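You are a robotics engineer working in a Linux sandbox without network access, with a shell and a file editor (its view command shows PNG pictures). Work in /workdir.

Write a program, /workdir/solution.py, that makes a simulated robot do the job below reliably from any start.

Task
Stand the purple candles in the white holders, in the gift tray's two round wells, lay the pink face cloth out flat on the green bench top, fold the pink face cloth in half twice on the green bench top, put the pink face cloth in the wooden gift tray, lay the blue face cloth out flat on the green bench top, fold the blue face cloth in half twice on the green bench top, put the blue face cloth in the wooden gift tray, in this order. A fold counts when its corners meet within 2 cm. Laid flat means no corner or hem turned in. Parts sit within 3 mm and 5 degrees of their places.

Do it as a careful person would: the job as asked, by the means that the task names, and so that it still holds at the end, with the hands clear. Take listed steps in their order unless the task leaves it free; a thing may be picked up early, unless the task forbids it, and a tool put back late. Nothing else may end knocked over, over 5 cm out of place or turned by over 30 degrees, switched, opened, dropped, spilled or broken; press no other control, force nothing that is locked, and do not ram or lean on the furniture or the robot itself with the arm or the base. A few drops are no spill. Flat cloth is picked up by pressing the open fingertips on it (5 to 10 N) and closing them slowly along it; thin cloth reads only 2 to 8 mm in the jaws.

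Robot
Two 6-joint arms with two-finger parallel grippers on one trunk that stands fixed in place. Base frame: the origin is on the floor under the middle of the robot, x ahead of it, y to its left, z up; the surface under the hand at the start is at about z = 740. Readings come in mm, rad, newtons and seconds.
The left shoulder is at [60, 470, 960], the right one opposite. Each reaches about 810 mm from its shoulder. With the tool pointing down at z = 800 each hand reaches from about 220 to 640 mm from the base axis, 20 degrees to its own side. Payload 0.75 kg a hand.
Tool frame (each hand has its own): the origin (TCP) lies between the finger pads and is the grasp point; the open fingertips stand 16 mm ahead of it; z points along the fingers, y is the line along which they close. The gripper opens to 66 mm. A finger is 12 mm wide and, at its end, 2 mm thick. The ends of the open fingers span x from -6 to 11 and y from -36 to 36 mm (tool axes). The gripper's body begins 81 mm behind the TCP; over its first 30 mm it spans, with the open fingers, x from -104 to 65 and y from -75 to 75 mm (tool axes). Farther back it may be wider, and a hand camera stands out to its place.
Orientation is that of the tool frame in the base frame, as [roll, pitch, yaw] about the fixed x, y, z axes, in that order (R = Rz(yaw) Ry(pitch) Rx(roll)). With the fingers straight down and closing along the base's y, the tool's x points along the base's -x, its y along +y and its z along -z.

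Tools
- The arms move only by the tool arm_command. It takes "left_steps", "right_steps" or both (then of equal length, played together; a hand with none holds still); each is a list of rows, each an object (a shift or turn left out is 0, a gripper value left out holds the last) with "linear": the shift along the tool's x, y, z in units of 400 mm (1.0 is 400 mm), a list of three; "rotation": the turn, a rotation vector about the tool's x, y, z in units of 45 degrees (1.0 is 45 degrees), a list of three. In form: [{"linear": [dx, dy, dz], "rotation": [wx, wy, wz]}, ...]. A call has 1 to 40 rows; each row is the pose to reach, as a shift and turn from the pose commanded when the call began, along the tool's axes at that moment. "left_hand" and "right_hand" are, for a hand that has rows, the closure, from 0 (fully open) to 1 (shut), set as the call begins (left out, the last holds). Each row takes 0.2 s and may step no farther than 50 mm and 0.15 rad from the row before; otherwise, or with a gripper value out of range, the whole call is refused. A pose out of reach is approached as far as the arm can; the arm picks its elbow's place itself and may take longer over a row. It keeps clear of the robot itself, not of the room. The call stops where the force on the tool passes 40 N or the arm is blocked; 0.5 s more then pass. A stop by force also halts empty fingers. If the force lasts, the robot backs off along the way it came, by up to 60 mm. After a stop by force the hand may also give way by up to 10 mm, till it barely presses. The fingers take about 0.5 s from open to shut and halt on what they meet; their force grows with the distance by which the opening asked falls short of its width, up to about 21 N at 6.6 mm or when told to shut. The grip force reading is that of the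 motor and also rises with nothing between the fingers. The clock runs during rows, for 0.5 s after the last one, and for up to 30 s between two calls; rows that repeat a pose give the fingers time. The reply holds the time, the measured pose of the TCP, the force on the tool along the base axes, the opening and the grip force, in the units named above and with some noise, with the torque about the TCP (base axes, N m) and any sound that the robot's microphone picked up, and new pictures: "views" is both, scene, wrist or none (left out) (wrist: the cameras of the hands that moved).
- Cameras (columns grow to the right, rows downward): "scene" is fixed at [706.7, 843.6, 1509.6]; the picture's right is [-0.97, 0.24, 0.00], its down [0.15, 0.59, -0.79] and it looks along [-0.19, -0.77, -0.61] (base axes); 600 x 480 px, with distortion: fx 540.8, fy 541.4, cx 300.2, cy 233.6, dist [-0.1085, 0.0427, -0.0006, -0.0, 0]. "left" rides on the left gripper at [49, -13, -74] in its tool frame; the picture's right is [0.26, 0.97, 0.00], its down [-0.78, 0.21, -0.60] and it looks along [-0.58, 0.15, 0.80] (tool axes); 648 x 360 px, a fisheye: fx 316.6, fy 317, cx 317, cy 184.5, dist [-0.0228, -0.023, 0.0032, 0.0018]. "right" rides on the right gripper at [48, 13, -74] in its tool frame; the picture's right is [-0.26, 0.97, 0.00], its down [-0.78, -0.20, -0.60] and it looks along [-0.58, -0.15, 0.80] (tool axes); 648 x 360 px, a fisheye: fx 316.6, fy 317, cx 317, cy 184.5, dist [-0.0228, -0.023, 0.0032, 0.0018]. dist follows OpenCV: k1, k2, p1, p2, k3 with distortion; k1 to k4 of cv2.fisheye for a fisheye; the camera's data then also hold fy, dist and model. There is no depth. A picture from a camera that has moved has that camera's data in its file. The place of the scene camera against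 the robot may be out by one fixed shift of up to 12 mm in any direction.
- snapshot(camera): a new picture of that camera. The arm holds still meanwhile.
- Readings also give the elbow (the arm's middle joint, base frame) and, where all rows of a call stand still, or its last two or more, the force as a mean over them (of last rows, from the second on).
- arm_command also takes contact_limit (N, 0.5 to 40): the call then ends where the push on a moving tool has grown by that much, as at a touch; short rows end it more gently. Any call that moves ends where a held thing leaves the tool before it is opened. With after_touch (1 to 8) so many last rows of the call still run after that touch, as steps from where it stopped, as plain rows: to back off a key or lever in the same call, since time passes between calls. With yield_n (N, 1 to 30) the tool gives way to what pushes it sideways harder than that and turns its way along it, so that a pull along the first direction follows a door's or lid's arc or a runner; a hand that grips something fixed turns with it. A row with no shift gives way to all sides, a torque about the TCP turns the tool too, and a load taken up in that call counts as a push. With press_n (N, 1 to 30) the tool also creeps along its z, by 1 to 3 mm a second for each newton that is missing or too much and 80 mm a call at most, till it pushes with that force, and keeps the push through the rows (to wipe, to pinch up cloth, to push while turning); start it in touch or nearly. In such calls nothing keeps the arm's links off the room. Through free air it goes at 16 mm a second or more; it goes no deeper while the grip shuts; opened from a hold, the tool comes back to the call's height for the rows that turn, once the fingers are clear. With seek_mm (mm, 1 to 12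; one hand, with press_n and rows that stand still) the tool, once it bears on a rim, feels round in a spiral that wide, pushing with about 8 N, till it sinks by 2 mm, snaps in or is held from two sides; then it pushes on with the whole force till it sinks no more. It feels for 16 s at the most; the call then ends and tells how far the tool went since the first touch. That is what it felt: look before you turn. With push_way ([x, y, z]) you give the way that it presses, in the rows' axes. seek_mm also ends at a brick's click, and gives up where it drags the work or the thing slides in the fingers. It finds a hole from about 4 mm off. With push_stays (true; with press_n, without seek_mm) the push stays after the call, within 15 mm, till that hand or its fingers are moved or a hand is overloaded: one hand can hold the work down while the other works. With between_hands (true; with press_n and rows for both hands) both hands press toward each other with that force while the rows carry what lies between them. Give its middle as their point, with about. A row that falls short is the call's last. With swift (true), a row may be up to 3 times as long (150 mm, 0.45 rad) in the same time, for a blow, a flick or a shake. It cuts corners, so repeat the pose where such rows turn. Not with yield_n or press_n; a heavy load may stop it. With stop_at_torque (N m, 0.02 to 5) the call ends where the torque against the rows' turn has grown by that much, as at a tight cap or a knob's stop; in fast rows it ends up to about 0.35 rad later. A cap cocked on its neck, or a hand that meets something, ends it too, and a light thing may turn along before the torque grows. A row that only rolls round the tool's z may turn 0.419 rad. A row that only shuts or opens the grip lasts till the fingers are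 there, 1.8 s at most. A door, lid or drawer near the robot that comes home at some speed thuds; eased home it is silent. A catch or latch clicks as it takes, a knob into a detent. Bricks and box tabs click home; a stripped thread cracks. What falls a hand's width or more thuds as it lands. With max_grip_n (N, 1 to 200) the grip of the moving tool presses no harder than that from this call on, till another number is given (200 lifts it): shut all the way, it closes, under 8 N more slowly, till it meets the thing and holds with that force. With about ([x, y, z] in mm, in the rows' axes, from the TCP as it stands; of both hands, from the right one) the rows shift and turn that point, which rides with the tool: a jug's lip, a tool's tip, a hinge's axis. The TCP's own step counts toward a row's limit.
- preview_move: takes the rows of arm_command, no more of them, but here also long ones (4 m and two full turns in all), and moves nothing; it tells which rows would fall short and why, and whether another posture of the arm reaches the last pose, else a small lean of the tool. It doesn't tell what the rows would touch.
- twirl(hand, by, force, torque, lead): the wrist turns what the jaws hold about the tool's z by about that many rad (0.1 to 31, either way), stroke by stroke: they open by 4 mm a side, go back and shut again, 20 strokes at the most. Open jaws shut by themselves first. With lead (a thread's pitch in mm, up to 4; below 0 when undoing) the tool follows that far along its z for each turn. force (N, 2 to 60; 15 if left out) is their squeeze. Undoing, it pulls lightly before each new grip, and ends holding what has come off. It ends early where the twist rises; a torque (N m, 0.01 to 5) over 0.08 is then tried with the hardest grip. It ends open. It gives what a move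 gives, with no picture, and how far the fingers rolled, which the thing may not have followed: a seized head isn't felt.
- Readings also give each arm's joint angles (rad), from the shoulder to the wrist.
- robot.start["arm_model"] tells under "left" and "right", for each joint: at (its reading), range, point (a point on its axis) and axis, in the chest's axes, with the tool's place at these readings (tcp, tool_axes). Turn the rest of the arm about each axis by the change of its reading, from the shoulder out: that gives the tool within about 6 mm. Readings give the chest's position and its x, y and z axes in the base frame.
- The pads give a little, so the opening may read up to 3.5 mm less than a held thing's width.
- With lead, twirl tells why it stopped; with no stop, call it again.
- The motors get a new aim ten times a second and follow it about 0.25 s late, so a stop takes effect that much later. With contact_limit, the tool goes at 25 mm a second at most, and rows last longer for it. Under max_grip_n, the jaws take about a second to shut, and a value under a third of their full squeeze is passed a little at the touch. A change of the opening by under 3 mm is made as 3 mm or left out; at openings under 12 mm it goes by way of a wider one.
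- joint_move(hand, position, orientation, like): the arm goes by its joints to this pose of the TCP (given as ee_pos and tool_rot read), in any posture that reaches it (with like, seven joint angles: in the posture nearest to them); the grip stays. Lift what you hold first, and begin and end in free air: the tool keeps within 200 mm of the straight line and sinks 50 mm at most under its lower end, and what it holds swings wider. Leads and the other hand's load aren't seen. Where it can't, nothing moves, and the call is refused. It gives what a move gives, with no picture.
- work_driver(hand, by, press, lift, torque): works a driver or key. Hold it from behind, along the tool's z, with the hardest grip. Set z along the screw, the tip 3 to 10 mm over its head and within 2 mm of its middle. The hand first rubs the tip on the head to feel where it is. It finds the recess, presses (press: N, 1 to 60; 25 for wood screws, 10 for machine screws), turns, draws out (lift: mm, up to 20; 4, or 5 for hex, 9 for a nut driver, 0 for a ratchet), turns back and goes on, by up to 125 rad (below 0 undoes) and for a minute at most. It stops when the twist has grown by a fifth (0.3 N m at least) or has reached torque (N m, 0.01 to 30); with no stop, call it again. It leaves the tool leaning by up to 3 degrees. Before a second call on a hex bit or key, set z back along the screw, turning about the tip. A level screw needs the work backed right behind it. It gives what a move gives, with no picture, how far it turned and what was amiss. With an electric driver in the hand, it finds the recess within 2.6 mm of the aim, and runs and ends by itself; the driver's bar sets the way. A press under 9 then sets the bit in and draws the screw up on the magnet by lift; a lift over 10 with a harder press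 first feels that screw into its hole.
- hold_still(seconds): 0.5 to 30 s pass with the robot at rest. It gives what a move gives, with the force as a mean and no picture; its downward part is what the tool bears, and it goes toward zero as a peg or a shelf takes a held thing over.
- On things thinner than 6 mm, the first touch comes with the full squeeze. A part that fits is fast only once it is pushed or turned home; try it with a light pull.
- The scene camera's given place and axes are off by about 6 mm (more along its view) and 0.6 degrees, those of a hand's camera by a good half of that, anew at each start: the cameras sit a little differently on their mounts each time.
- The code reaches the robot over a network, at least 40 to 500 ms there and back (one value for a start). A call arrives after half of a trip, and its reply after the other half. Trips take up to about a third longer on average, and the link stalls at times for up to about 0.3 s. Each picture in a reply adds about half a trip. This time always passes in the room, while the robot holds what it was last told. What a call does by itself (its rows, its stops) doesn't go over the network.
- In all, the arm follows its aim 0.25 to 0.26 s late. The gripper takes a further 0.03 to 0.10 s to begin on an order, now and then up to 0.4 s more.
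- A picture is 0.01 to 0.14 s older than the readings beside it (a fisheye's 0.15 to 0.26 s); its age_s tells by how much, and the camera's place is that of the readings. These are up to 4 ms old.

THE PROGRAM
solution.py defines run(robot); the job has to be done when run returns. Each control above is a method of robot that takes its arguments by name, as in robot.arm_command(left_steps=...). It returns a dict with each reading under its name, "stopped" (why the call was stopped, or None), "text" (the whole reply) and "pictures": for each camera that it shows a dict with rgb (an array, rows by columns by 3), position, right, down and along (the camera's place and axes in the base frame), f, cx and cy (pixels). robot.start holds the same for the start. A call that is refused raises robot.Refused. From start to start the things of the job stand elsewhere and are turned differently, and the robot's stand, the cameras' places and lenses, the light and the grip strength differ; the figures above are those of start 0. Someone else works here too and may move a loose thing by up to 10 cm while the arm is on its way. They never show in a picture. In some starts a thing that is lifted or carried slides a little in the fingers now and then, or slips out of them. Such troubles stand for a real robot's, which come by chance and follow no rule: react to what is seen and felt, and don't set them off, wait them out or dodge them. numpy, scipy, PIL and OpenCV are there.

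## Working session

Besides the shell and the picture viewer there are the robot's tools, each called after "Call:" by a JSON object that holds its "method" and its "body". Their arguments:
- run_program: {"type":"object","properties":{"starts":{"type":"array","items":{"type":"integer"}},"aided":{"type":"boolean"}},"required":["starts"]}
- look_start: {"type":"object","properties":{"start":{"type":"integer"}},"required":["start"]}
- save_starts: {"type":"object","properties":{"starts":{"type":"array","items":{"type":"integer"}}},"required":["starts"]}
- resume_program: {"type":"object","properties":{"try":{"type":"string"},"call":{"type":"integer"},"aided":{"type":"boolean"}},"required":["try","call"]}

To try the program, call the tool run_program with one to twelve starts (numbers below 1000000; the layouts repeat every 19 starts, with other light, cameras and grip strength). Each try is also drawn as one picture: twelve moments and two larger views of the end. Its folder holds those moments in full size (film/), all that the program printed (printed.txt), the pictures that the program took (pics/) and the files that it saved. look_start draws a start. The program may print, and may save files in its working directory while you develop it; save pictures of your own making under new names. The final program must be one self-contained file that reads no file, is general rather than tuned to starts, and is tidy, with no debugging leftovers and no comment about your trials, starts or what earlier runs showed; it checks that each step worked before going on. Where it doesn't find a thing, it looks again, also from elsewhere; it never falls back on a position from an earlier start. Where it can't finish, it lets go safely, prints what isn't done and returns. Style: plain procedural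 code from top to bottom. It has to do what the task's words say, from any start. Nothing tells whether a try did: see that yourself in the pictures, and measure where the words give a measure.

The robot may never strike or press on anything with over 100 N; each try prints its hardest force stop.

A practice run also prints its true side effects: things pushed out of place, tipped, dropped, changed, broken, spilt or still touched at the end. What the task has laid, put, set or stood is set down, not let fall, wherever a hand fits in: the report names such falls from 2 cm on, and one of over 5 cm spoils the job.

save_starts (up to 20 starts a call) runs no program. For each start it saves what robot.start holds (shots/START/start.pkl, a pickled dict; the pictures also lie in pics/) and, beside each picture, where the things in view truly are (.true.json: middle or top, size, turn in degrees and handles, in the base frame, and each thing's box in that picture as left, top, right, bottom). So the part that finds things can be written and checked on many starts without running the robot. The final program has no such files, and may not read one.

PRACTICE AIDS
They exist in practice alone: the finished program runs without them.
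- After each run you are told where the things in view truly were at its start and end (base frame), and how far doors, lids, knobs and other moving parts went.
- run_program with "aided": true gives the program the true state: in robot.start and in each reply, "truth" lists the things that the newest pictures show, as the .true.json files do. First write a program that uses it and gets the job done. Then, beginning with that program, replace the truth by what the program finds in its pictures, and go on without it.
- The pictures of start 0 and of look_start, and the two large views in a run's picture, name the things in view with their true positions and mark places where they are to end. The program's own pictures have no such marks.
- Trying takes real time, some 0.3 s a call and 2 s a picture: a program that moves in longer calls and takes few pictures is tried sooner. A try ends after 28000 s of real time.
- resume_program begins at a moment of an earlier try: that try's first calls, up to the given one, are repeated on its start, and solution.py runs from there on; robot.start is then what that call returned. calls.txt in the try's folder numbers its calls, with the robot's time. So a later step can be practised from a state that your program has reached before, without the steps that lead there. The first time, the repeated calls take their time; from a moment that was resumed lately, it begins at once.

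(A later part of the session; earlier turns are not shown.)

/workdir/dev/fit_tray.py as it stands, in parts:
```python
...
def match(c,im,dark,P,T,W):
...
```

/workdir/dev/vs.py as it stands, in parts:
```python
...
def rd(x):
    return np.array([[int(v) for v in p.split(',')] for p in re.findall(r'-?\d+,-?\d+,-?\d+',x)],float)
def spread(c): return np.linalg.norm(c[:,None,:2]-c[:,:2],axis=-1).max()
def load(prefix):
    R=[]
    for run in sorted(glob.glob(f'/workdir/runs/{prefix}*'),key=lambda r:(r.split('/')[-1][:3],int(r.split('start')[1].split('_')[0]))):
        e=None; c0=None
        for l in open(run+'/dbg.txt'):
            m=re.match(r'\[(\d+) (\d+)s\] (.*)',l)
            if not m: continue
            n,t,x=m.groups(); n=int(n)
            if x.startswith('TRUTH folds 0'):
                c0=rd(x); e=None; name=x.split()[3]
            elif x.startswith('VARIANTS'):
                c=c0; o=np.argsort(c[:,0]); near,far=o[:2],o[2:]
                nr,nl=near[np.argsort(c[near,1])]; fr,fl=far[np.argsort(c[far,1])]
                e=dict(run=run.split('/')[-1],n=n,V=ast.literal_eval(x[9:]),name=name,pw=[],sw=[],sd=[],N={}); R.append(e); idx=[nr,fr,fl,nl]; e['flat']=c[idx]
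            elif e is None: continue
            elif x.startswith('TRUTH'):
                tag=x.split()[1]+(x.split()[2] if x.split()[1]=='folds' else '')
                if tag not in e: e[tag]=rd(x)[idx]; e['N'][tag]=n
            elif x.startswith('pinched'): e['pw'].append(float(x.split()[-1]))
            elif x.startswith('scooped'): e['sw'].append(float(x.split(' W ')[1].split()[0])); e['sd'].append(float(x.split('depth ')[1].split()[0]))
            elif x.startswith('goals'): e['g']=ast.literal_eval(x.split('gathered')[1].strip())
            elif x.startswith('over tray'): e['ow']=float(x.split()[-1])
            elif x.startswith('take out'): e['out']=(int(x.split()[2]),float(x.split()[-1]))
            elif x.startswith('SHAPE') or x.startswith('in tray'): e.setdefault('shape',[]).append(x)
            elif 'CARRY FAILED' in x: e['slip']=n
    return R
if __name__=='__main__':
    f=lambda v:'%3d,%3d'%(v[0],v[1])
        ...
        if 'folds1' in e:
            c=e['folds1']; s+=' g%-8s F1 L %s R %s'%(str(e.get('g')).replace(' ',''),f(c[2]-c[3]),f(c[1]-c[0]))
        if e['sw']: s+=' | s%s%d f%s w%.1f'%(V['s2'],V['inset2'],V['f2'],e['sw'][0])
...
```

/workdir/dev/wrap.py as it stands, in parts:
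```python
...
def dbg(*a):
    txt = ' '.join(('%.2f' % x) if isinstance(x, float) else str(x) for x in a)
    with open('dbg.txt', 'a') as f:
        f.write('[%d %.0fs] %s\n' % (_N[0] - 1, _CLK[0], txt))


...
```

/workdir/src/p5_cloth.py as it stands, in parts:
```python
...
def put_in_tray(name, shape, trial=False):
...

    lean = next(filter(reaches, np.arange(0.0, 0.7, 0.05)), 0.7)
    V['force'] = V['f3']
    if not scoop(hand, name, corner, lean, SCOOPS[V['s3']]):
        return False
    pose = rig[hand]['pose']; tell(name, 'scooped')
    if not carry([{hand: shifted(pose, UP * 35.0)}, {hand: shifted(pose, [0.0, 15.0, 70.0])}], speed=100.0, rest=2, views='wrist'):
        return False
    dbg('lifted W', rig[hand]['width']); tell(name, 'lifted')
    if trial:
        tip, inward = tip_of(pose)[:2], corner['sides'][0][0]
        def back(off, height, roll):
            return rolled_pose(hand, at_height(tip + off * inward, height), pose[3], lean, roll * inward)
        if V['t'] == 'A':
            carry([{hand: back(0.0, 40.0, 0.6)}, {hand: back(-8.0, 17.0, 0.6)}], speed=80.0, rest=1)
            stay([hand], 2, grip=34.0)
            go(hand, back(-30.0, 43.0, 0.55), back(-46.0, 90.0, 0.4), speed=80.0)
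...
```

```bash
cd /workdir && cut -c1-200 runs/036_start20/dbg.txt | sed -n 1,150p
```

```text
[2 4s] bench 178 [ 0.1 -0.2 -0. ] [ -7.  -12.    8.6]
[2 4s] tray [206, 156] [ 496.8 -296.4   -0. ]
[3 9s] look_at_tray left 125 [ 3.5 -2.1 -0.4] [-1.7  6.5 -6.4] [-4.5  1.1  4.8]
[5 16s] look_at_tray right 178 [ 4.5  3.6 -5.6] [-6.   7.2  2.1] [-3.5 -3.4  4.9]
[6 19s] quiet sight 106 [-0.9 -0.5 -1.3] [ 4.3 -1.2  1.6]
[7 23s] tray [203, 208] [ 494.6 -290.6   -0. ]
[7 23s] quiet holder [304.2 130.1] 0.9448179
[7 23s] quiet holder [ 470.2 -125.9] 0.89202166
[7 23s] quiet candle [ 362.2 -103.9] 0.683097
[7 23s] quiet candle [316.2 -17.9] 0.6370632
[7 23s] parts [('holder', array([304.2, 130.1])), ('holder', array([ 470.2, -125.9])), ('candle', array([ 362.2, -103.9])), ('candle', array([316.2, -17.9]))]
[7 23s] stand holder 0 right [ 470.2 -125.9] 0.70 0.00
[9 28s] quiet holder [ 468.2 -127.9] 0.9762506
[9 28s] pick right holder expected [ 470.2 -125.9] seen [ 468.2 -127.9] [ 468.4 -127.8  788.4] 83
[14 34s] held holder 41 [  1.1  -0.9 -12. ] [-0.  -1.4] top [ 472.5 -129.7  806.7] [ 1.7 -0.1]
[17 40s] held holder 46 [ -0.7  -0.2 -11.8] [-0.2 -1.5] top [ 330.3 -331.5  828.4] [0.3 0.1]
[17 40s] quiet sight 59 [-0.5 -0.1 -0.3] [-0.3 -0.7 -0.8]
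[17 40s] mouth [31, 30] [ 0.   0.1 -0. ] foot [ 0.9  0.9 17.2]
[18 41s] held holder 57 [ -0.9  -0.3 -11.3] [-1.1 -1.4] top [ 329.8 -331.9  821.3] [1.2 0.3]
[18 41s] quiet sight 51 [ 0.2 -0.2  0. ] [-0.1 -0.5 -1.4]
[18 41s] mouth [30, 30] [-0.1 -0.2  0. ] foot [-0.3 -0.  10.8]
[19 43s] foot [-1.   1.7  3.3]
[20 44s] foot [ 0.5 -1.3  3.1]
[21 45s] foot [-2.6 -1.4  3. ]
[22 46s] foot [-0.6 -0.7  3.5]
[23 48s] STOPPED stopped in row 4 (right hand): the force on the tool changed by as much as was asked; the commanded pose now l
[23 48s] held holder 47 [ -0.3   0.  -11.4] [ 1.2 -0.8] top [ 329.5 -331.6  809.5] [-2.3  0.7]
[23 48s] in [ 2.2 -0.5 -2.5]
[25 51s] held holder 49 [  0.3  -0.2 -11.8] [ 1.5 -1.1] top [ 328.3 -329.8  828.5] [ 0.1 -0.4]
[25 51s] quiet sight 52 [ 0.4 -0.  -0. ] [0.2 0.4 0.1]
[25 51s] mouth [24, 24] [ 0.2 -0.1  0. ] foot [-1.3  1.7 16.4]
[26 52s] held holder 57 [  0.7   0.  -11.9] [ 2. -1.] top [ 327.2 -331.6  819.5] [0.1 0.4]
[26 52s] quiet sight 47 [-0.3 -0.1 -0.1] [-0.   0.2  0. ]
[26 52s] mouth [0, 0] [0. 0. 0.] foot [-2.3 -0.2  7.4]
[27 54s] foot [-2.4 -1.9  3.1]
[28 55s] foot [3.7 1.  4.4]
[29 56s] foot [-2.6 -1.   3.2]
[30 57s] foot [2.2 0.8 4.8]
[31 59s] held holder 57 [  0.3  -0.1 -11.5] [ 3.6 -1.1] top [ 328.7 -332.4  803.8] [-1.3  0. ]
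[31 59s] in [ 0.4 -0.7 -8.2]
[32 60s] down [  2.2   1.  -16.8]
[34 63s] quiet sight 72 [0.5 0.4 0.3] [-1.2  1.5  0. ]
[34 63s] seated holder 53 [-1.2  0.   0. ] [0.5 1.1 1.5]
[35 68s] tray [180, 176] [ 493.8 -290.6   -0. ]
[35 68s] quiet holder [304.2 130.1] 0.9283783
[35 68s] quiet candle [ 362.2 -103.9] 0.6864972
[35 68s] quiet candle [316.2 -17.9] 0.63542616
[35 68s] parts [('holder', array([304.2, 130.1])), ('candle', array([ 362.2, -103.9])), ('candle', array([316.2, -17.9]))]
[35 68s] stand holder 1 left [304.2 130.1] -0.95 0.25
[37 73s] quiet holder [308.2 124.1] 0.8350398
[37 73s] pick left holder expected [304.2 130.1] seen [308.2 124.1] [306.2 125.7 792.8] 64
[42 79s] held holder 54 [-2.1  0.2 -7.4] [-14.5   0.5] top [306.5 127.2 811.7] [0.9 0.1]
[46 86s] STOPPED stopped in row 6 (left hand): the force on the tool changed by as much as was asked; the commanded pose now li
[49 92s] tray [174, 173] [ 494.  -290.6   -0. ]
[49 92s] quiet holder [400.2 -21.9] 0.89067876
[49 92s] quiet candle [ 362.2 -101.9] 0.71782124
[49 92s] quiet candle [316.2 -17.9] 0.66452855
[49 92s] parts [('holder', array([400.2, -21.9])), ('candle', array([ 362.2, -101.9])), ('candle', array([316.2, -17.9]))]
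[49 92s] stand holder 1 right [400.2 -21.9] 0.92 0.00
[51 97s] quiet holder [401.2 -27.9] 0.9885445
[51 97s] pick right holder expected [400.2 -21.9] seen [401.2 -27.9] [400.8 -28.1 792.2] 81
[56 104s] held holder 53 [ 3.7 -1.1 -8.3] [-0.4 -1.5] top [402.6 -30.5 808.9] [ 1.8 -0.1]
[59 109s] held holder 51 [ 2.6 -0.  -8. ] [-0.7 -1.2] top [ 327.9 -248.1  827.9] [0.6 0.2]
[59 109s] quiet sight 38 [-0.2 -0.2  0.1] [ 2.2 -2.5  1.1]
[59 109s] mouth [0, 0] [0. 0. 0.] foot [-3.9  2.6 14.8]
[60 111s] held holder 47 [ 2.3 -0.  -7.7] [-0.2 -0.5] top [ 330.  -248.4  821.1] [-0.4  1. ]
[60 111s] quiet sight 39 [-0.4 -0.  -0.1] [-0.3 -1.3  2.5]
[60 111s] mouth [8, 38] [-1.5  1.9 -0. ] foot [ 3.1 -1.3  6.6]
[61 113s] foot [ 0.1 -0.4  3.4]
[62 114s] held holder 63 [ 2.7  0.1 -8. ] [-0.2 -0.4] top [ 327.7 -245.6  806. ] [ 0.1 -0.1]
[62 114s] in [ 0.1  0.8 -6. ]
[63 115s] down [ -0.3  -0.3 -16.7]
[65 118s] quiet sight 69 [0.  0.3 0.3] [-0.8  4.1 -3. ]
[65 118s] seated holder 52 [ 0.5 -0.5  0. ] [-2.6 -0.5  0.8]
[66 122s] tray [153, 151] [ 496.7 -290.    -0. ]
[66 122s] quiet candle [ 362.2 -103.9] 0.67495674
[66 122s] quiet candle [316.2 -17.9] 0.65852326
[66 122s] parts [('candle', array([ 362.2, -103.9])), ('candle', array([316.2, -17.9]))]
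[66 122s] stand candle 0 right [ 362.2 -103.9] 0.88 0.00
[68 127s] quiet candle [ 357.2 -111.9] 0.9789588
[68 127s] pick right candle expected [ 362.2 -103.9] seen [ 357.2 -111.9] [ 358.4 -110.7  798.8] 76
[72 132s] held candle 44 [ 3.7 -1.1 -7.3] [-0.9 -0.5] top [ 358.1 -110.8  819.8] [1.1 1.1]
[75 137s] held candle 44 [ 2.5 -0.1 -7.2] [-0.9 -0.7] top [ 330.3 -330.7  868.3] [0.6 0.1]
[75 137s] quiet sight 52 [0.1 0.1 0. ] [-2.9 -0.2  0.3]
[75 137s] mouth [32, 31] [-0.7  1.3 -0. ] foot [ 1.9 -0.5 13.1]
[76 139s] held candle 47 [ 2.6 -0.1 -7.2] [-0.9 -0.6] top [ 330.1 -330.2  864.5] [0.4 0.1]
[76 139s] quiet sight 47 [-0.  -0.1 -0. ] [ 0.2 -0.3  0.1]
[76 139s] mouth [30, 31] [-0.3  0.3 -0. ] foot [-1.1  0.   9.4]
[77 141s] foot [-0.3  0.3  4.1]
[78 142s] held candle 38 [ 3.  -0.4 -7.7] [-1.7 -1.1] top [ 331.2 -330.1  848.8] [ 1.1 -0.4]
[78 142s] in [-0.4  0.3 -6.2]
[79 144s] down [  0.8  -1.  -36.2]
[81 147s] quiet sight 76 [0.4 0.3 0.1] [-0.  -0.1  0.7]
[81 147s] seated candle 0.80
[82 151s] tray [153, 151] [ 496.8 -290.     0. ]
[82 151s] quiet candle [316.2 -17.9] 0.6465747
[82 151s] parts [('candle', array([316.2, -17.9]))]
[82 151s] stand candle 1 right [316.2 -17.9] 1.06 0.00
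[84 156s] quiet candle [315.2 -29.9] 0.9727144
[84 156s] pick right candle expected [316.2 -17.9] seen [315.2 -29.9] [316.3 -28.  797.4] 71
[85 158s] quiet candle [315.3 -30. ] 0.9604661
[85 158s] pick right candle expected [316.3 -28. ] seen [315.3 -30. ] [315.5 -28.1 799.3] 68
[89 163s] held candle 40 [ 3.5 -1.  -8.2] [-0.7 -1.2] top [317.4 -30.4 819.3] [1.6 0.9]
[92 168s] held candle 49 [ 2.6 -0.2 -4.5] [-1.2 -0.6] top [ 332.4 -247.9  865.8] [0.8 0.9]
[92 168s] quiet sight 58 [-0.1 -0.1 -0.1] [-0.6  0.6 -0.3]
[92 168s] mouth [15, 16] [ 1.   0.5 -0. ] foot [-0.6 -1.6 11.1]
[93 170s] held candle 48 [ 2.7 -0.9 -4.6] [-1.3 -0.4] top [ 331.5 -247.9  864.4] [0.3 0.3]
[93 170s] quiet sight 67 [-0.1 -0.1 -0.1] [ 0.4 -0.3 -0.4]
[93 170s] mouth [14, 8] [-0.2  0.3  0. ] foot [-1.6 -0.3  9.8]
[94 172s] foot [ 0.4 -0.6  4.6]
[95 173s] held candle 50 [ 2.9 -0.3 -4.9] [-1.9 -0.5] top [ 331.6 -246.4  847.8] [0.8 0.3]
[95 173s] in [-1.5  0.9 -7.2]
[96 175s] down [ -0.2  -0.7 -36.9]
[98 178s] quiet sight 90 [0.1 0.2 0.2] [-0.5  0.4  0. ]
[98 178s] seated candle 0.87
[98 178s] CANDLES DONE
[99 181s] TRUTH folds 0 pink 366,367,3 330,258,3 375,246,14 463,382,3 sides [115, 47, 162, 98] spread 181 open 0.40 top 59
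[99 181s] SHAPE 0 [175.  188.8] misfit 50 area 0.42 [394.3 312.2]
[99 181s] PLAN 0.81 {'left': (array([320.3, 239.3]), 17.0)}
[100 187s] quiet sight left [320.3 239.3] [ -1. -15.] 0.65
[101 189s] quiet sight left [319.3 224.3] [-3.  5.] 0.81
[104 195s] pinched left [325.6 248.2 755.9   0.8  -0.1   0.1] z 10.1 [ 2.9 -0.5 12.4] B W 7.60
[109 209s] TRUTH folds 0 pink 370,213,3 379,253,15 298,191,3 506,61,10 sides [41, 102, 245, 204] spread 245 open 0.43 top 34
[109 209s] SHAPE 0 [222.8 194. ] misfit 104 area 0.48 [442.3 220.3]
[109 209s] PLAN 1.00 {'left': (array([298.7, 204.2]), 17.0)}
[110 212s] quiet sight left [298.7 204.2] [  6. -13.] 0.96
[111 215s] quiet sight left [304.7 191.2] [0. 1.] 0.97
[114 220s] pinched left [324.4 184.7 755.9  -0.7   0.1   0.1] z 6.7 [ 4.5 -0.3  8.3] B W 3.60
[119 234s] TRUTH folds 0 pink 386,111,3 384,73,10 361,309,8 376,95,11 sides [38, 237, 215, 19] spread 237 open 0.29 top 42
[119 234s] SHAPE 0 [109.5 216.5] misfit 42 area 0.28 [415. 204.]
[119 234s] PLAN 0.42 {'left': (array([365.6, 322.1]), 17.0), 'right': (array([390.5,  84.8]), 17.0)}
[120 238s] quiet sight left [365.6 322.1] [ -2. -19.] 0.79
[120 238s] quiet sight right [390.5  84.8] [1. 4.] 0.90
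[121 240s] quiet sight left [363.6 303.1] [-2. -1.] 0.82
[121 240s] quiet sight right [391.5  88.8] [ 5. -6.] 0.93
[124 246s] pinched left [368.8 286.3 756.2  -1.5   0.1  -0.2] z 6.0 [ 5.2 -4.2  9.2] B W 4.50
[124 246s] pinched right [399.1  95.7 755.2   1.9  -0.1   0.5] z 16.3 [11.5  4.5 19.9] B W 4.20
[130 260s] TRUTH folds 0 pink 526,-185,19 293,-150,5 315,103,4 286,-127,16 sides [236, 254, 232, 247] spread 357 open 0.52 top 25
[130 260s] SHAPE 0 [163.8 294.2] misfit 90 area 0.53 [366.3 -69.7]
[130 260s] PLAN 0.65 {'left': (array([391.9,  28. ]), 0.0), 'right': (array([ 532.4, -162.1]), 17.0)}
[131 264s] quiet sight left [391.9  28. ] [-5. -3.] 0.97
[131 264s] quiet sight right [ 532.4 -162.1] [ -4. -20.] 0.75
[132 267s] quiet sight left [386.9  25. ] [0. 1.] 0.99
[132 267s] quiet sight right [ 528.4 -182.1] [0. 3.] 0.78
[135 273s] pinched left [381.1  22.5 756.2  -0.9   0.1  -0.2] z 5.2 [ -4.4 -10.    8.1] B W 4.20
[135 273s] pinched right [ 513.9 -169.4  756.2    2.1   -0.2    0.2] z 7.2 [1.4 1.8 7.4] B W 3.10
[141 288s] TRUTH folds 0 pink 271,-159,15 483,-16,3 335,193,5 437,9,3 sides [256, 256, 210, 236] spread 357 open 0.60 top 20
[141 288s] SHAPE 0 [229.2 244.3] misfit 136 area 0.58 [321.8  25.9]
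[141 288s] PLAN 1.04 {'left': (array([328.9, 205.1]), 17.0), 'right': (array([483.5, -12.4]), 17.0)}
[142 292s] quiet sight left [328.9 205.1] [  8. -16.] 0.93
```

```bash
cd /workdir && cat > dev/vs2.py <<'EOF'
"""vs2.py RUN: folds and tray scoops"""
import sys, glob, re, ast, numpy as np
from vs import rd, spread
def load(prefix):
    F=[]; S=[]
    for run in sorted(glob.glob(f'/workdir/runs/{prefix}*'),key=lambda r:(r.split('/')[-1][:3],int(r.split('start')[1].split('_')[0]))):
        e=None; s=None; c0=None; last2=None
        for l in open(run+'/dbg.txt'):
            m=re.match(r'\[(\d+) (\d+)s\] (.*)',l)
            if not m: continue
            n,t,x=m.groups(); n=int(n)
            if x.startswith('TRUTH folds 0'):
                c0=rd(x); e=None; s=None
            elif x.startswith('VARIANTS'):
                c=c0; o=np.argsort(c[:,0]); near,far=o[:2],o[2:]
                nr,nl=near[np.argsort(c[near,1])]; fr,fl=far[np.argsort(c[far,1])]
                e=dict(run=run.split('/')[-1],n=n,pw=[],sw=[],N={}); F.append(e); idx=[nr,fr,fl,nl]; e['flat']=c[idx]; s=None
            elif e is None: continue
            elif x.startswith('SCOOPV'):
                s=dict(run=e['run'],n=n,V=ast.literal_eval(x[7:]),before=last2,N={},stop=0); S.append(s)
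            elif x.startswith('TRUTH'):
                tag=x.split()[1]+(x.split()[2] if x.split()[1]=='folds' else '')
                c=rd(x)[idx]
                if tag=='folds2': last2=c
                if s is not None:
                    if tag not in s: s[tag]=c; s['N'][tag]=n
                elif tag not in e: e[tag]=c; e['N'][tag]=n
            elif x.startswith('pinched'): e['pw'].append(float(x.split()[-1]))
            elif x.startswith('scooped'):
                d=s if s is not None else e
                d['w']=float(x.split(' W ')[1].split()[0]); d['depth']=float(x.split('depth ')[1].split()[0]); d['z']=float(x.split(' z ')[1].split()[0]); d['lean']=float(x.split()[-1]); d['N']['sc']=n
            elif x.startswith('goals'): e['g']=ast.literal_eval(x.split('gathered')[1].strip())
            elif x.startswith('lifted W'): s['lw']=float(x.split()[-1])
            elif x.startswith('STOPPED') and 'force' in x and 'as much' not in x: (s if s is not None else e)['stop']=n
            elif 'CARRY FAILED' in x: (s if s is not None else e)['slip']=n
    return F,S
if __name__=='__main__':
    f=lambda v:'%3d,%3d'%(v[0],v[1])
    F,S=load(sys.argv[1])
    for e in F:
        s='%s %3d '%(e['run'][9:].rjust(3),e['n'])+' '.join('%.1f'%w for w in e['pw'])
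        if 'folds1' in e:
            c=e['folds1']; s+=' g%-8s F1 L %s R %s'%(str(e.get('g')).replace(' ',''),f(c[2]-c[3]),f(c[1]-c[0]))
        if 'w' in e: s+=' | w%.1f'%e['w']
        if 'folds2' in e:
            c=e['folds2']; s+=' '+' '.join(f(c[k]-c[0]) for k in (1,2,3))+' (%d)'%spread(c)
        if 'slip' in e: s+=' SLIP'
        if 'stop' in e: s+=' STOP%d'%e['stop']
        print(s)
    print()
    for e in sorted(S,key=lambda e:(e['V']['s3'],e['V']['f3'],e['V']['inset3'])):
        V=e['V']; s='%s %3d %s f%d i%d t%s (%2d)'%(e['run'][9:].rjust(3),e['n'],V['s3'],V['f3'],V['inset3'],V['t'],spread(e['before']))
        if 'w' in e: s+=' z%4.1f d%4.1f l%.2f w%4.1f'%(e['z'],e['depth'],e['lean'],e['w'])
        if 'lifted' in e: s+=' lw%4.1f z %s (%d)'%(e['lw'],e['lifted'][:,2].astype(int).tolist(),spread(e['lifted']))
        for k in ('folds2','folds3'):
            if k in e: s+=' %s(%d)'%(k,spread(e[k])); break
        if 'slip' in e: s+=' SLIP'
        if e['stop']: s+=' STOP%d'%e['stop']
        print(s)
EOF
cd dev && python3 vs2.py 036
```

```text
 20 152 3.9 3.9 g[30,23]  F1 L   6, -4 R  -2,  2 | w8.4  -4,  3   9,-15   2,  4 (22)
 20 353 3.6 4.2 g[31,26]  F1 L  -6,-10 R  -1, -8 | w8.4  -4, -2   0,-16   7, -5 (16)
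 35 257 3.6 3.6 g[24,20]  F1 L  -3,-12 R  -2, -8 | w6.4  -2, -6   3,-18   3, -4 (18)
 35 405 4.0 3.6 g[22,21]  F1 L  -1,-10 R   2, -8 | w7.2   0, -8   3,-11   5, -4 (11)
 36 216 4.5 3.8 g[30,26]  F1 L   2, -4 R   2, -2 | w7.0   1, -2   7,-13   7,  1 (14)
100 184 3.9 2.4 g[25,18]  F1 L  -1, -8 R  11, -4 | w6.6   8, -6   1,-11   1,  1 (12)
100 342 4.2 3.0 g[26,27]  F1 L   2, -5 R   4, -5 | w7.5   4, -5   0,-15  -1, -3 (15)
114 146 3.2 3.6 g[28,24]  F1 L   9, -6 R   0,  1 | w5.8   0,  0  14, -9   3,  6 (18)
114 283 4.0 4.0 g[28,27]  F1 L  -2, -9 R   4, -7 | w4.3   0, -7   2,-11   4,  1 (12)
134 134 4.3 2.7 g[27,25]  F1 L   6,-10 R  11, -3 | w6.6  10, -3  15, -6   8,  3 (16)
134 323 2.7 2.7 g[32,22]  F1 L   0,-12 R   7, -5 | w7.4   6, -6  12, -6  10,  0 (13)
138 149 3.8 2.9 g[24,25]  F1 L   3, -8 R   3, -5 | w6.7   2, -6   9,-19   8, -9 (21)
138 274 2.6 2.6 5.0 g[29,28]  F1 L   3, -2 R   2,  0 | w9.1   3,  1  13,-11   7,  3 (17)
143 169 3.8 3.8 g[23,25]  F1 L  -1, -5 R  -2, -4 | w7.6  -4, -5  -7,-20  -5, -9 (21)
143 316 4.3 3.8 g[26,26]  F1 L   4, -9 R   5, -7 | w6.2   4, -6   0,-23   1,-14 (23)
144 158 3.2 3.2 g[18,21]  F1 L  -6,  2 R -11,  8 | w6.2 -12,  7 -18, -3 -10, 12 (18)
144 393 4.0 3.8
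146 182 4.5 2.8 g[21,23]  F1 L  -2, -7 R   1, -3 | w6.3   1, -3  -2,-14   1, -6 (14)
146 318 4.5 4.2 g[25,24]  F1 L  -1, -9 R   1, -5 | w6.6  -2, -6   2,-19   3, -8 (19)
164 136 
164 138 
164 140 3.8 3.8 g[31,25]  F1 L  -2, -5 R  -1, -3 | w7.2  -2, -4   3, -9   8,  0 (10)
164 310 
164 312 3.5 4.2 g[30,24]  F1 L   2, -8 R  -2, -4 | w6.2  -3,  2   7,-13   2,  5 (18)
176 166 2.8 4.1 g[21,26]  F1 L   4, -4 R   4,  3 | w7.2   2,  4  11,-10   2,  6 (18)
176 301 3.5 4.1 g[28,25]  F1 L   5, -5 R  -1, -5 | w5.4  -2, -2   6,-12  -2,  6 (19)

 20 176 A f4 i36 tB (22) z 1.9 d31.3 l0.00 w10.9 lw10.4 z [59, 68, 79, 78] (17) folds2(24)
134 362 A f4 i36 tB (23) z 0.2 d35.2 l0.00 w10.1 lw 9.8 z [55, 60, 82, 86] (12) folds2(29) STOP371
134 377 A f4 i36 tA (29) z 0.1 d32.3 l0.00 w 9.0 lw 8.2 z [61, 72, 83, 85] (20) folds3(34) STOP386
138 339 A f4 i36 tA (35) z 0.1 d32.9 l0.00 w 6.7 lw 6.2 z [3, 76, 79, 89] (40) folds2(41) STOP348
143 221 A f4 i36 tB (16) z-1.1 d32.2 l0.00 w 9.2 lw 9.2 z [49, 70, 67, 84] (24) folds2(17) STOP229
144 236 A f4 i36 tA (19) z-0.4 d36.9 l0.00 w 9.6 lw 9.4 z [51, 51, 56, 77] (25) folds3(23) STOP244
164 336 A f4 i36 tA (18) z 1.9 d35.4 l0.00 w 8.8 lw 8.5 z [56, 62, 67, 82] (13) folds2(19)
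164 379 A f4 i36 tB (19) z-0.2 d36.8 l0.00 w 9.5 lw 9.2 z [46, 56, 62, 90] (18) folds3(21)
114 170 A f4 i48 tA (18) z-2.2 d35.9 l0.00 w 9.7 lw 9.0 z [48, 59, 67, 89] (19) folds2(18)
146 342 A f4 i48 tA (19) z-0.8 d30.5 l0.00 w 8.8 lw 7.7 z [59, 69, 72, 88] (16) folds2(19)
164 365 A f4 i48 tA (20) z-0.2 d37.0 l0.00 w 9.0 lw 9.0 z [48, 52, 64, 89] (22) folds2(19)
 35 335 A f7 i36 tB (27) z-0.4 d40.8 l0.00 w 9.2 lw 9.2 z [76, 73, 77, 104] (19) folds3(24) STOP343
100 208 A f7 i36 tB (12) z-1.5 d36.8 l0.00 w 9.3 lw 9.0 z [58, 56, 80, 83] (19) folds2(18) STOP217
114 307 A f7 i36 tB (12) z 0.1 d33.5 l0.00 w 9.4 lw 8.6 z [61, 60, 67, 92] (10) folds2(15)
134 347 A f7 i36 tA (13) z 0.6 d33.5 l0.00 w 8.6 lw 7.8 z [50, 53, 74, 81] (11) folds2(23)
164 164 A f7 i48 tA (10) z 1.7 d37.3 l0.00 w10.2 lw10.0 z [42, 45, 75, 88] (14) folds2(12) STOP173
 20 205 D f4 i36 tA (29) z-0.3 d34.5 l0.00 w 7.8 lw 7.8 z [61, 72, 85, 86] (21) folds2(30)
 20 218 D f4 i36 tA (30) z-0.1 d33.2 l0.00 w 9.0 lw 8.1 z [61, 67, 96, 93] (22) folds2(39)
114 199 D f4 i36 tB (19) z 0.2 d37.6 l0.00 w 8.6 lw 8.3 z [63, 68, 95, 102] (25) folds2(25) STOP207
144 210 D f4 i36 tB (15) z-4.5 d39.2 l0.00 w11.0 lw10.6 z [51, 54, 56, 96] (25) folds2(19)
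 20 191 D f4 i48 tA (24) z 1.1 d32.8 l0.00 w 8.4 lw 8.4 z [63, 75, 89, 90] (18) folds2(29)
 35 309 D f4 i48 tB (18) z 1.0 d34.5 l0.00 w10.0 lw 9.6 z [58, 58, 65, 87] (25) folds2(22)
138 214 D f4 i48 tB (19) z 0.4 d33.5 l0.00 w 7.9 lw 7.4 z [6, 53, 86, 90] (33) folds2(36)
138 298 D f4 i48 tB (17) z 1.8 d35.7 l0.00 w 8.2 lw 7.9 z [58, 66, 62, 78] (17) folds2(24)
143 354 D f4 i48 tB (30) z 0.6 d33.9 l0.00 w 7.8 lw 7.3 z [3, 60, 57, 80] (34) folds2(45)
164 206 D f4 i48 tB (18) z 0.5 d32.1 l0.00 w 9.8 lw 9.5 z [53, 52, 79, 100] (25) folds2(20)
176 339 D f4 i48 tB (23) z 0.1 d33.8 l0.00 w12.7 lw12.0 z [49, 62, 67, 94] (30) folds2(23)
 20 377 D f7 i36 tA (16) z 3.2 d36.8 l0.00 w 9.0 lw 9.0 z [48, 62, 66, 84] (15) folds3(13) STOP385
 36 268 D f7 i36 tA (22) z-0.3 d35.4 l0.00 w11.2 lw10.1 z [51, 61, 93, 94] (26) folds2(24) STOP275
 36 281 D f7 i36 tA (24) z 0.2 d35.2 l0.00 w10.8 lw10.1 z [52, 59, 93, 95] (29) folds2(27) STOP288
114 212 D f7 i36 tB (25) z 0.2 d35.6 l0.00 w 9.0 lw 7.9 z [57, 67, 92, 88] (33) folds2(22)
134 186 D f7 i36 tB (23) z 1.7 d33.9 l0.00 w10.9 lw10.5 z [64, 66, 89, 90] (18) folds2(27) STOP194
138 326 D f7 i36 tB (29) z 0.1 d31.3 l0.00 w 8.6 lw 7.7 z [60, 69, 65, 80] (23) folds2(35)
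146 260 D f7 i36 tA (17) z-0.0 d32.8 l0.00 w11.2 lw10.5 z [66, 60, 73, 98] (23) folds3(28)
146 397 D f7 i36 tA (27) z 0.4 d32.2 l0.00 w10.8 lw10.1 z [66, 61, 69, 95] (22) folds3(23) STOP403
176 204 D f7 i36 tB (20) z-0.1 d37.0 l0.00 w 8.9 lw 8.6 z [53, 64, 78, 78] (20) folds2(19) STOP212
176 244 D f7 i36 tA (24) z-0.6 d37.5 l0.00 w10.3 lw10.0 z [59, 55, 86, 86] (18) folds3(28) STOP251
176 379 D f7 i36 tA (21) z-2.1 d34.3 l0.00 w12.7 lw11.8 z [45, 60, 64, 92] (19) folds3(19)
 36 240 D f7 i48 tA (14) z 0.5 d32.9 l0.00 w 8.8 lw 8.0 z [65, 77, 92, 94] (14) folds2(15) STOP249
 36 294 D f7 i48 tB (27) z 0.1 d32.8 l0.00 w11.2 lw10.8 z [51, 63, 92, 88] (36) folds3(42) STOP301
100 366 D f7 i48 tB (15) z 0.8 d32.0 l0.00 w 8.7 lw 7.8 z [54, 61, 60, 83] (21) folds2(16)
146 357 D f7 i48 tA (19) z 0.5 d31.6 l0.00 w10.8 lw10.1 z [51, 57, 58, 82] (23) folds2(22)
176 190 D f7 i48 tB (18) z-0.4 d33.5 l0.00 w10.0 lw 8.7 z [58, 68, 84, 87] (22) folds2(20)
 35 322 E f4 i36 tB (22) z-0.8 d42.8 l0.00 w10.8 lw 9.6 z [71, 65, 69, 100] (18) folds2(27)
114 185 E f4 i36 tA (18) z-0.6 d47.0 l0.00 w 9.0 lw 8.6 z [58, 66, 88, 97] (25) folds2(19)
114 362 E f4 i36 tA (35) z 0.4 d46.4 l0.00 w11.2 lw10.8 z [65, 66, 99, 96] (28) folds3(37) STOP369
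138 173 E f4 i36 tB (21) z-0.1 d48.1 l0.00 w 8.4 lw 8.2 z [54, 57, 59, 94] (16) folds2(23)
138 187 E f4 i36 tB (23) z-0.1 d46.2 l0.00 w10.1 lw 9.6 z [61, 59, 60, 96] (22) folds2(24)
146 371 E f4 i36 tA (22) z-0.5 d41.8 l0.00 w10.8 lw10.1 z [73, 72, 73, 105] (15) folds2(23) STOP379
146 384 E f4 i36 tA (23) z 0.2 d40.9 l0.00 w11.2 lw10.1 z [72, 68, 72, 102] (18) folds2(27)
164 351 E f4 i36 tA (19) z 0.2 d43.9 l0.00 w10.0 lw 9.8 z [51, 63, 63, 104] (17) folds2(20)
176 353 E f4 i36 tB (23) z-0.1 d45.5 l0.00 w11.8 lw11.2 z [50, 60, 66, 93] (20) folds2(22)
 35 295 E f4 i48 tB (19) z-0.3 d46.1 l0.00 w12.0 lw12.0 z [45, 53, 54, 82] (26) folds2(18)
100 263 E f4 i48 tB (21) z-1.4 d45.1 l0.00 w10.2 lw10.2 z [50, 54, 81, 85] (18) folds3(29)
138 201 E f4 i48 tB (24) z 0.2 d44.2 l0.00 w11.3 lw 9.4 z [74, 72, 75, 109] (25) folds2(19) STOP209
143 235 E f4 i48 tA (17) z 0.1 d44.4 l0.00 w10.5 lw10.3 z [56, 61, 58, 88] (21) folds2(16)
144 223 E f4 i48 tB (19) z-0.6 d45.2 l0.00 w11.2 lw11.0 z [48, 49, 51, 85] (30) folds2(19)
164 219 E f4 i48 tB (20) z-0.4 d42.0 l0.00 w 8.8 lw 8.5 z [3, 62, 71, 105] (39) folds3(33) STOP225
176 325 E f4 i48 tB (19) z-0.2 d49.8 l0.00 w12.8 lw12.0 z [45, 57, 60, 88] (26) folds2(23) STOP332
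100 394 E f7 i36 tB (20) z-1.8 d46.1 l0.00 w 9.0 lw 8.1 z [62, 63, 88, 96] (29) folds3(31)
114 349 E f7 i36 tB (23) z-0.2 d46.5 l0.00 w11.2 lw10.4 z [69, 69, 98, 108] (30) folds2(35) STOP357
134 158 E f7 i36 tA (16) z 3.6 d45.0 l0.00 w 9.4 lw 9.0 z [55, 55, 82, 84] (10) folds2(18) STOP166
134 172 E f7 i36 tB (18) z-0.5 d46.7 l0.00 w12.9 lw12.1 z [47, 46, 84, 89] (20) folds2(23)
143 340 E f7 i36 tB (23) z 0.0 d47.8 l0.00 w 7.8 lw 7.8 z [47, 58, 53, 90] (17) folds2(30) STOP348
144 182 E f7 i36 tB (18) z 3.5 d45.8 l0.00 w 8.6 lw 8.4 z [49, 48, 69, 68] (30) folds2(18)
164 179 E f7 i36 tB (12) z 0.2 d46.4 l0.00 w11.5 lw11.2 z [42, 44, 50, 91] (17) folds2(17)
114 225 E f7 i48 tB (22) z 0.2 d46.8 l0.00 w 9.4 lw 8.6 z [56, 61, 86, 86] (31) folds3(29)
114 336 E f7 i48 tA (17) z-2.1 d48.0 l0.00 w11.2 lw10.1 z [50, 54, 65, 85] (28) folds2(23)
134 212 E f7 i48 tA (26) z-5.9 d43.7 l0.00 w10.5 lw10.5 z [53, 55, 92, 92] (32) folds3(32) STOP218
138 312 E f7 i48 tA (24) z-1.8 d46.1 l0.00 w 9.1 lw 8.4 z [50, 60, 58, 77] (20) folds2(29)
143 248 E f7 i48 tB (16) z-0.2 d45.9 l0.00 w10.8 lw10.5 z [53, 57, 53, 85] (21) folds3(23) STOP255
146 206 E f7 i48 tA (14) z 1.7 d46.2 l0.00 w 9.1 lw 8.4 z [50, 58, 57, 85] (21) folds2(15)
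146 220 E f7 i48 tB (15) z-0.3 d47.0 l0.00 w 9.4 lw 9.4 z [51, 54, 55, 86] (21) folds2(13)
164 193 E f7 i48 tB (17) z-0.5 d43.8 l0.00 w11.0 lw11.0 z [48, 45, 55, 99] (22) folds2(18)
176 218 E f7 i48 tA (19) z-0.1 d45.6 l0.00 w 9.5 lw 8.7 z [37, 46, 81, 80] (27) folds2(19)
 35 429 S f4 i36 tB (11) z 4.4 d40.6 l0.00 w10.8 lw10.4 z [36, 52, 51, 83] (24)
 36 254 S f4 i36 tB (15) z 0.1 d44.8 l0.00 w11.5 lw10.8 z [47, 50, 87, 94] (21) folds2(22)
100 223 S f4 i36 tA (18) z 7.4 d41.8 l0.00 w 2.7 lw 2.4 z [3, 8, 13, 64] (26) folds2(18)
100 250 S f4 i36 tB (21) z 0.4 d44.8 l0.00 w12.0 lw11.7 z [47, 49, 77, 90] (23) folds2(21)
146 234 S f4 i36 tA (13) z 3.2 d41.7 l0.00 w10.1 lw 9.4 z [60, 61, 68, 88] (18) folds2(14)
 20 231 S f4 i48 tB (39) z 6.5 d40.6 l0.00 w 7.3 lw 6.7 z [47, 46, 52, 87] (27) folds3(156)
134 199 S f4 i48 tA (27) z 6.3 d39.6 l0.00 w 9.4 lw 9.0 z [27, 45, 83, 77] (43) folds2(26)
 35 281 S f7 i36 tB (18) z 9.0 d42.7 l0.00 w 8.8 lw 8.4 z [20, 33, 37, 79] (14) folds2(19)
100 380 S f7 i36 tB (16) z 1.7 d46.3 l0.00 w10.8 lw10.5 z [55, 55, 58, 93] (24) folds2(20)
114 322 S f7 i36 tA (15) z 2.1 d45.8 l0.00 w13.0 lw12.2 z [48, 47, 55, 92] (27) folds2(17)
144 196 S f7 i36 tA (18) z 5.3 d40.0 l0.00 w 8.2 lw 7.8 z [10, 22, 28, 60] (25) folds2(15)
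100 237 S f7 i48 tB (18) z-3.8 d45.5 l0.00 w11.4 lw11.1 z [45, 48, 52, 86] (24) folds2(21)
138 227 S f7 i48 tA (36) z 1.6 d35.0 l0.00 w 8.2 lw 7.9 z [33, 48, 79, 80] (36) folds3(34) STOP234
143 193 S f7 i48 tA (21) z 2.1 d45.8 l0.00 w11.6 lw10.8 z [41, 44, 41, 80] (22) folds2(16)
143 207 S f7 i48 tA (16) z 0.0 d44.3 l0.00 w12.4 lw11.9 z [55, 57, 54, 92] (19) folds2(16)
146 247 S f7 i48 tB (14) z-2.6 d43.0 l0.00 w10.8 lw10.1 z [62, 63, 67, 89] (26) folds2(17)
176 231 S f7 i48 tA (19) z 0.8 d46.2 l0.00 w 9.3 lw 9.2 z [42, 46, 76, 77] (25) folds2(24)
176 366 S f7 i48 tA (22) z 2.2 d43.0 l0.00 w11.8 lw11.8 z [28, 44, 52, 77] (32) folds2(21)
```

```bash
cd /workdir/dev && cat > t30.py <<'EOF'
from vs2 import *
np.set_printoptions(precision=1, suppress=True, linewidth=200)
F,S=load('036')
rel=lambda c:(c[1:,:2]-c[0,:2]).ravel()
rows=[]
for e in S:
    if 'lifted' not in e or e['lifted'][:,2].min()<30: continue
    k='folds2' if 'folds2' in e else 'folds3' if 'folds3' in e else None
    if k is None or spread(e[k])>60: continue
    rows.append((k,e['V'],rel(e[k])-rel(e['before']),rel(e['scooped'])-rel(e['before']),e))
def rep(name,sel,i=2):
    a=np.array([r[i] for r in rows if sel(r)])
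    if len(a): print('%-18s n%2d'%(name,len(a)),'mean',a.mean(0),'sd',a.std(0))
for k in ('folds2','folds3'):
    rep(k,lambda r:r[0]==k)
    for key,vals in (('s3','ADES'),('t','AB'),('inset3',(36,48)),('f3',(4,7))):
        for v in vals: rep(' %s=%s'%(key,v),lambda r:r[0]==k and r[1][key]==v)
print('scooped - before')
for v in 'ADES': rep(v,lambda r:r[1]['s3']==v,3)
print()
for r in rows:
    if r[0]=='folds3': print(r[4]['run'],r[4]['n'],r[1]['s3'],r[1]['t'],r[1]['inset3'],rel(r[4]['before']),r[2],r[4]['folds3'][:,2], r[4]['before'][:,2])
a=np.array([rel(e['folds2']) for e in F if 'folds2' in e]); print('F2',a.mean(0),a.std(0))
a=np.array([np.r_[(e['folds1'][2]-e['folds1'][3])[:2],(e['folds1'][1]-e['folds1'][0])[:2]] for e in F if 'folds1' in e]); print('F1',a.mean(0),a.std(0))
EOF
python3 t30.py; python3 mv.py 036 | cut -c1-220 | head -70
```

```text
folds2             n65 mean [ 1.6 -3.2  2.5 -0.4  1.1  0.6] sd [3.7 3.7 4.  4.6 4.4 5.2]
 s3=A              n11 mean [ 1.6 -4.5  1.5 -0.6  0.2 -0.3] sd [5.1 4.3 5.1 4.6 4.9 4.8]
 s3=D              n19 mean [ 0.6 -3.4  1.7 -1.5  1.2 -0.7] sd [3.6 3.  3.8 5.1 3.6 5.3]
 s3=E              n25 mean [ 2.2 -3.4  3.  -0.2  1.3  1. ] sd [3.4 3.5 3.8 4.4 5.  5. ]
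 s3=S              n10 mean [ 2.3 -0.9  3.9  1.5  1.3  3.3] sd [2.  3.9 2.9 3.5 3.1 4.7]
 t=A               n28 mean [ 0.3 -2.7  0.9 -0.6 -0.6  0. ] sd [2.9 4.1 3.2 4.  4.1 4.5]
 t=B               n37 mean [ 2.7 -3.5  3.7 -0.2  2.4  1.1] sd [3.8 3.4 4.2 5.  4.1 5.6]
 inset3=36         n36 mean [ 2.1 -3.8  2.8 -0.9  1.6 -0.4] sd [4.  3.6 4.1 4.9 3.9 5.4]
 inset3=48         n29 mean [ 1.1 -2.4  2.1  0.3  0.5  2. ] sd [3.1 3.7 3.9 4.1 4.8 4.7]
 f3=4              n32 mean [ 2.  -3.5  2.4 -0.8  1.9 -0.2] sd [4.2 3.5 4.5 4.5 4.3 4.8]
 f3=7              n33 mean [ 1.3 -2.9  2.6  0.1  0.3  1.5] sd [3.  4.  3.5 4.7 4.3 5.5]
folds3             n17 mean [ 0.4  2.8 -0.5 10.5 -2.8 10.7] sd [7.9 9.7 9.7 9.  9.4 9.8]
 s3=A              n 4 mean [ 1.5  0.  -1.   8.8 -3.8  9.5] sd [4.2 4.6 6.7 8.3 7.2 9.1]
 s3=D              n 6 mean [1.3 0.  3.3 8.3 0.  8.8] sd [3.1 2.8 3.7 5.  4.8 5.8]
 s3=E              n 6 mean [3.3 1.7 1.7 9.2 0.3 8.2] sd [4.4 4.9 2.6 3.7 2.1 3. ]
 s3=S              n 1 mean [-27.  38. -35.  39. -35.  42.] sd [0. 0. 0. 0. 0. 0.]
 t=A               n10 mean [-2.4  3.9 -2.6 10.2 -5.1 10.9] sd [ 8.9 11.9 12.  10.8 11.5 12.3]
 t=B               n 7 mean [ 4.4  1.3  2.4 11.   0.4 10.4] sd [3.2 4.7 3.1 5.3 3.  4.2]
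 inset3=36         n11 mean [ 2.2 -0.2  1.2  7.2 -1.5  7.7] sd [3.9 3.9 5.3 5.5 5.9 6.9]
 inset3=48         n 6 mean [-2.8  8.3 -3.7 16.7 -5.3 16.2] sd [11.5 13.9 14.2 10.7 13.4 11.8]
 f3=4              n 5 mean [ 1.6  0.2 -2.   7.6 -4.   7.4] sd [3.3 4.2 4.7 6.6 5.2 7.6]
 f3=7              n12 mean [-0.1  3.9  0.1 11.8 -2.3 12.1] sd [ 9.1 11.  11.1  9.5 10.7 10.3]
scooped - before
A                  n15 mean [-0.4  1.9 -3.9  2.9 -6.1 -0.8] sd [4.8 8.9 4.6 6.5 3.8 6.5]
D                  n25 mean [ 1.9  3.5 -3.3  6.5 -4.8  2.6] sd [4.6 3.7 6.  6.3 4.1 3.5]
E                  n31 mean [ 2.8  3.6 -0.9  6.3 -7.   2.9] sd [4.8 6.7 8.1 7.1 3.9 6.5]
S                  n11 mean [ 5.3  4.9  0.6  1.9 -7.9 -1.5] sd [3.7 6.3 7.9 4.3 7.6 5.1]

036_start20 377 D A 36.0 [ -4.  -2.   0. -16.   7.  -5.] [ 0. -2.  2.  3. -6.  5.] [ 8. 14. 18. 33.] [ 3.  9. 13. 24.]
036_start35 335 A B 36.0 [  9. -20.  13. -24.   9.  -9.] [ 8.  3.  8. 16.  7. 16.] [ 9.  8. 19. 26.] [ 4.  3.  9. 21.]
036_start36 294 D B 48.0 [ 5. -8. 13.  1.  8. 19.] [ 3.  0.  5. 18.  2. 15.] [ 8. 12. 22. 28.] [ 3.  7. 20. 24.]
036_start100 263 E B 48.0 [ 14. -16.  12. -13.   5.   2.] [ 4.  1. -1. 11.  0. 10.] [ 8. 13. 19. 27.] [ 3.  7. 13. 23.]
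036_start100 394 E B 36.0 [  5. -11.   7.  -9.  -4.   7.] [ 7. -5. -1.  4. -1.  4.] [ 9. 20. 19. 30.] [ 4.  8. 14. 25.]
036_start114 225 E B 48.0 [  6. -14.  20. -10.  11.   7.] [ 8.  4.  0. 16. -1. 12.] [ 8. 31. 21. 26.] [ 3.  6. 14. 22.]
036_start114 362 E A 36.0 [  7. -13.  10.   6.   7.  22.] [6. 3. 3. 8. 2. 5.] [ 9. 14. 21. 27.] [ 3.  9. 15. 21.]
036_start134 212 E A 48.0 [11. -3. 13.  2. -3. 19.] [-4. -3.  6.  9.  4.  7.] [ 8. 15. 25. 24.] [ 3. 11. 27. 24.]
036_start134 377 A A 36.0 [ 20. -19.  29.  -6.  24.   1.] [-1.  6. -8. 17. -8. 20.] [ 9. 14. 31. 30.] [ 3. 12. 21. 26.]
036_start138 227 S A 48.0 [ 20. -23.  27. -24.  19. -12.] [-27.  38. -35.  39. -35.  42.] [10. 14. 30. 41.] [ 7.  4.  9. 23.]
036_start143 248 E B 48.0 [ -5.   7.  -4.  -6. -10.   9.] [-1. 10.  3.  7. -2. 11.] [ 8. 13. 14. 24.] [ 3.  8.  9. 19.]
036_start144 236 A A 36.0 [ -8.  -5. -13.  -6.  -9.  13.] [ -3.  -5.  -7.  -3. -12.  -3.] [11.  8. 16. 24.] [ 3.  8. 14. 19.]
036_start146 260 D A 36.0 [  4. -15.   6. -15.  -3.   0.] [ 0. -1. -2.  9. -4. 10.] [ 8. 10. 18. 29.] [ 3.  5. 11. 25.]
036_start146 397 D A 36.0 [  7. -17.  20. -19.  12.  -7.] [ 1.  3.  1.  9. -3. 16.] [ 8. 11. 18. 28.] [ 3.  4.  9. 23.]
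036_start164 379 A B 36.0 [ -3.  -8.   3. -15.  -4.   3.] [ 2. -4.  3.  5. -2.  5.] [ 8.  8. 20. 28.] [ 3.  6. 15. 24.]
036_start176 244 D A 36.0 [  7. -13.  17. -17.   5.   0.] [ 7. -4. 10.  8.  8.  8.] [ 8. 10. 23. 26.] [ 4.  7. 17. 21.]
036_start176 379 D A 36.0 [ 10.  -8.  14. -10.   0.   6.] [-3.  4.  4.  3.  3. -1.] [ 8. 11. 18. 35.] [ 3.  7. 14. 27.]
F2 [  0.3  -2.7   4.1 -12.9   2.9  -0.6] [4.6 3.9 7.4 4.9 4.6 6.1]
F1 [ 1.  -6.8  1.6 -3.3] [3.8 3.3 4.6 3.9]
tart100 217 FORCE row 3 (right hand): t r 327,59,19 W22 P rows 3
tart114 207 FORCE row 1 (right hand): t r 342,46,18 W9 P rows 4
tart114 357 FORCE row 1 (right hand): t r 301,7,21 W11 P rows 4
tart114 369 FORCE row 3 (right hand): t r 286,-21,22 W26 P rows 3
tart114 376 ('tray', 0) [-1. -2.  0.] tilt 0 r 578,-372,106 W34 rows 7
tart134 165 FORCE row 3 (right hand): t r 341,57,32 W44 P rows 3
tart134 166 FORCE row 4 (right hand): t r 348,68,31 W27 P rows 4
tart134 194 FORCE row 1 (right hand): t r 357,48,28 W11 P rows 4
tart134 218 FORCE row 3 (right hand): t r 376,31,33 W44 P rows 3
tart134 371 FORCE row 3 (right hand): t r 323,54,28 W23 P rows 3
tart134 386 FORCE row 1 (right hand): t r 319,39,27 W9 P rows 4
tart138 106 FORCE row 4 (right hand): t r 337,-247,94 W38 rows 4
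tart138 209 FORCE row 1 (right hand): t r 328,31,18 W11 P rows 4
tart138 233 FORCE row 4 (right hand): t r 324,-23,26 W44 P rows 8
tart138 234 FORCE row 6 (right hand): t r 328,-9,20 W23 P rows 6
tart138 348 FORCE row 1 (right hand): t r 342,24,16 W7 P rows 4
tart143 229 FORCE row 3 (right hand): t r 329,2,21 W23 P rows 3
tart143 255 FORCE row 3 (right hand): t r 348,-8,23 W27 P rows 3
tart143 348 FORCE row 3 (right hand): t r 334,46,22 W25 P rows 3
tart144 244 FORCE row 3 (right hand): t r 362,48,25 W22 P rows 3
tart146 379 FORCE row 1 (right hand): t r 337,15,19 W11 P rows 4
tart146 403 FORCE row 4 (right hand): t r 344,-28,25 W35 P rows 4
tart164 173 FORCE row 3 (right hand): t r 345,66,12 W22 P rows 3
tart164 225 FORCE row 3 (right hand): t r 344,-9,29 W64 P rows 3
tart176 142 FORCE row 1 (left hand): th l 430,391,18 W28 P rows 4
tart176 212 FORCE row 3 (right hand): t r 364,56,19 W21 P rows 3
tart176 251 FORCE row 3 (right hand): t r 372,65,18 W22 P rows 3
tart176 332 FORCE row 3 (right hand): t r 360,55,22 W44 P rows 3
start20 306 FORCE row 1 (left hand): th l 261,159,16 W3 P rows 4
start20 385 FORCE row 3 (right hand): t r 328,62,28 W22 P rows 3
start35 243 FORCE row 1 (left hand): th l 375,316,18 W28 r 334,119,25 W4 P rows 4
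start35 343 FORCE row 3 (right hand): t r 354,6,43 W23 P rows 3
start35 343 ('holder', 1) [3. 6. 0.] tilt 0 r 354,6,43 W23 P rows 3
start35 343 ('holder', 0) [3. 7. 0.] tilt 0 r 354,6,43 W23 P rows 3
start35 343 ('tray', 0) [2. 6. 0.] tilt 0 r 354,6,43 W23 P rows 3
start36 138 FORCE row 1 (left hand): th l 343,236,19 W31 r 344,107,23 W6 P rows 4
start36 249 FORCE row 1 (right hand): t r 332,43,17 W9 P rows 4
start36 275 FORCE row 2 (right hand): t r 309,18,18 W23 P rows 3
start36 288 FORCE row 2 (right hand): t r 308,3,19 W23 P rows 3
start36 301 FORCE row 2 (right hand): t r 319,-14,19 W23 P rows 3
```

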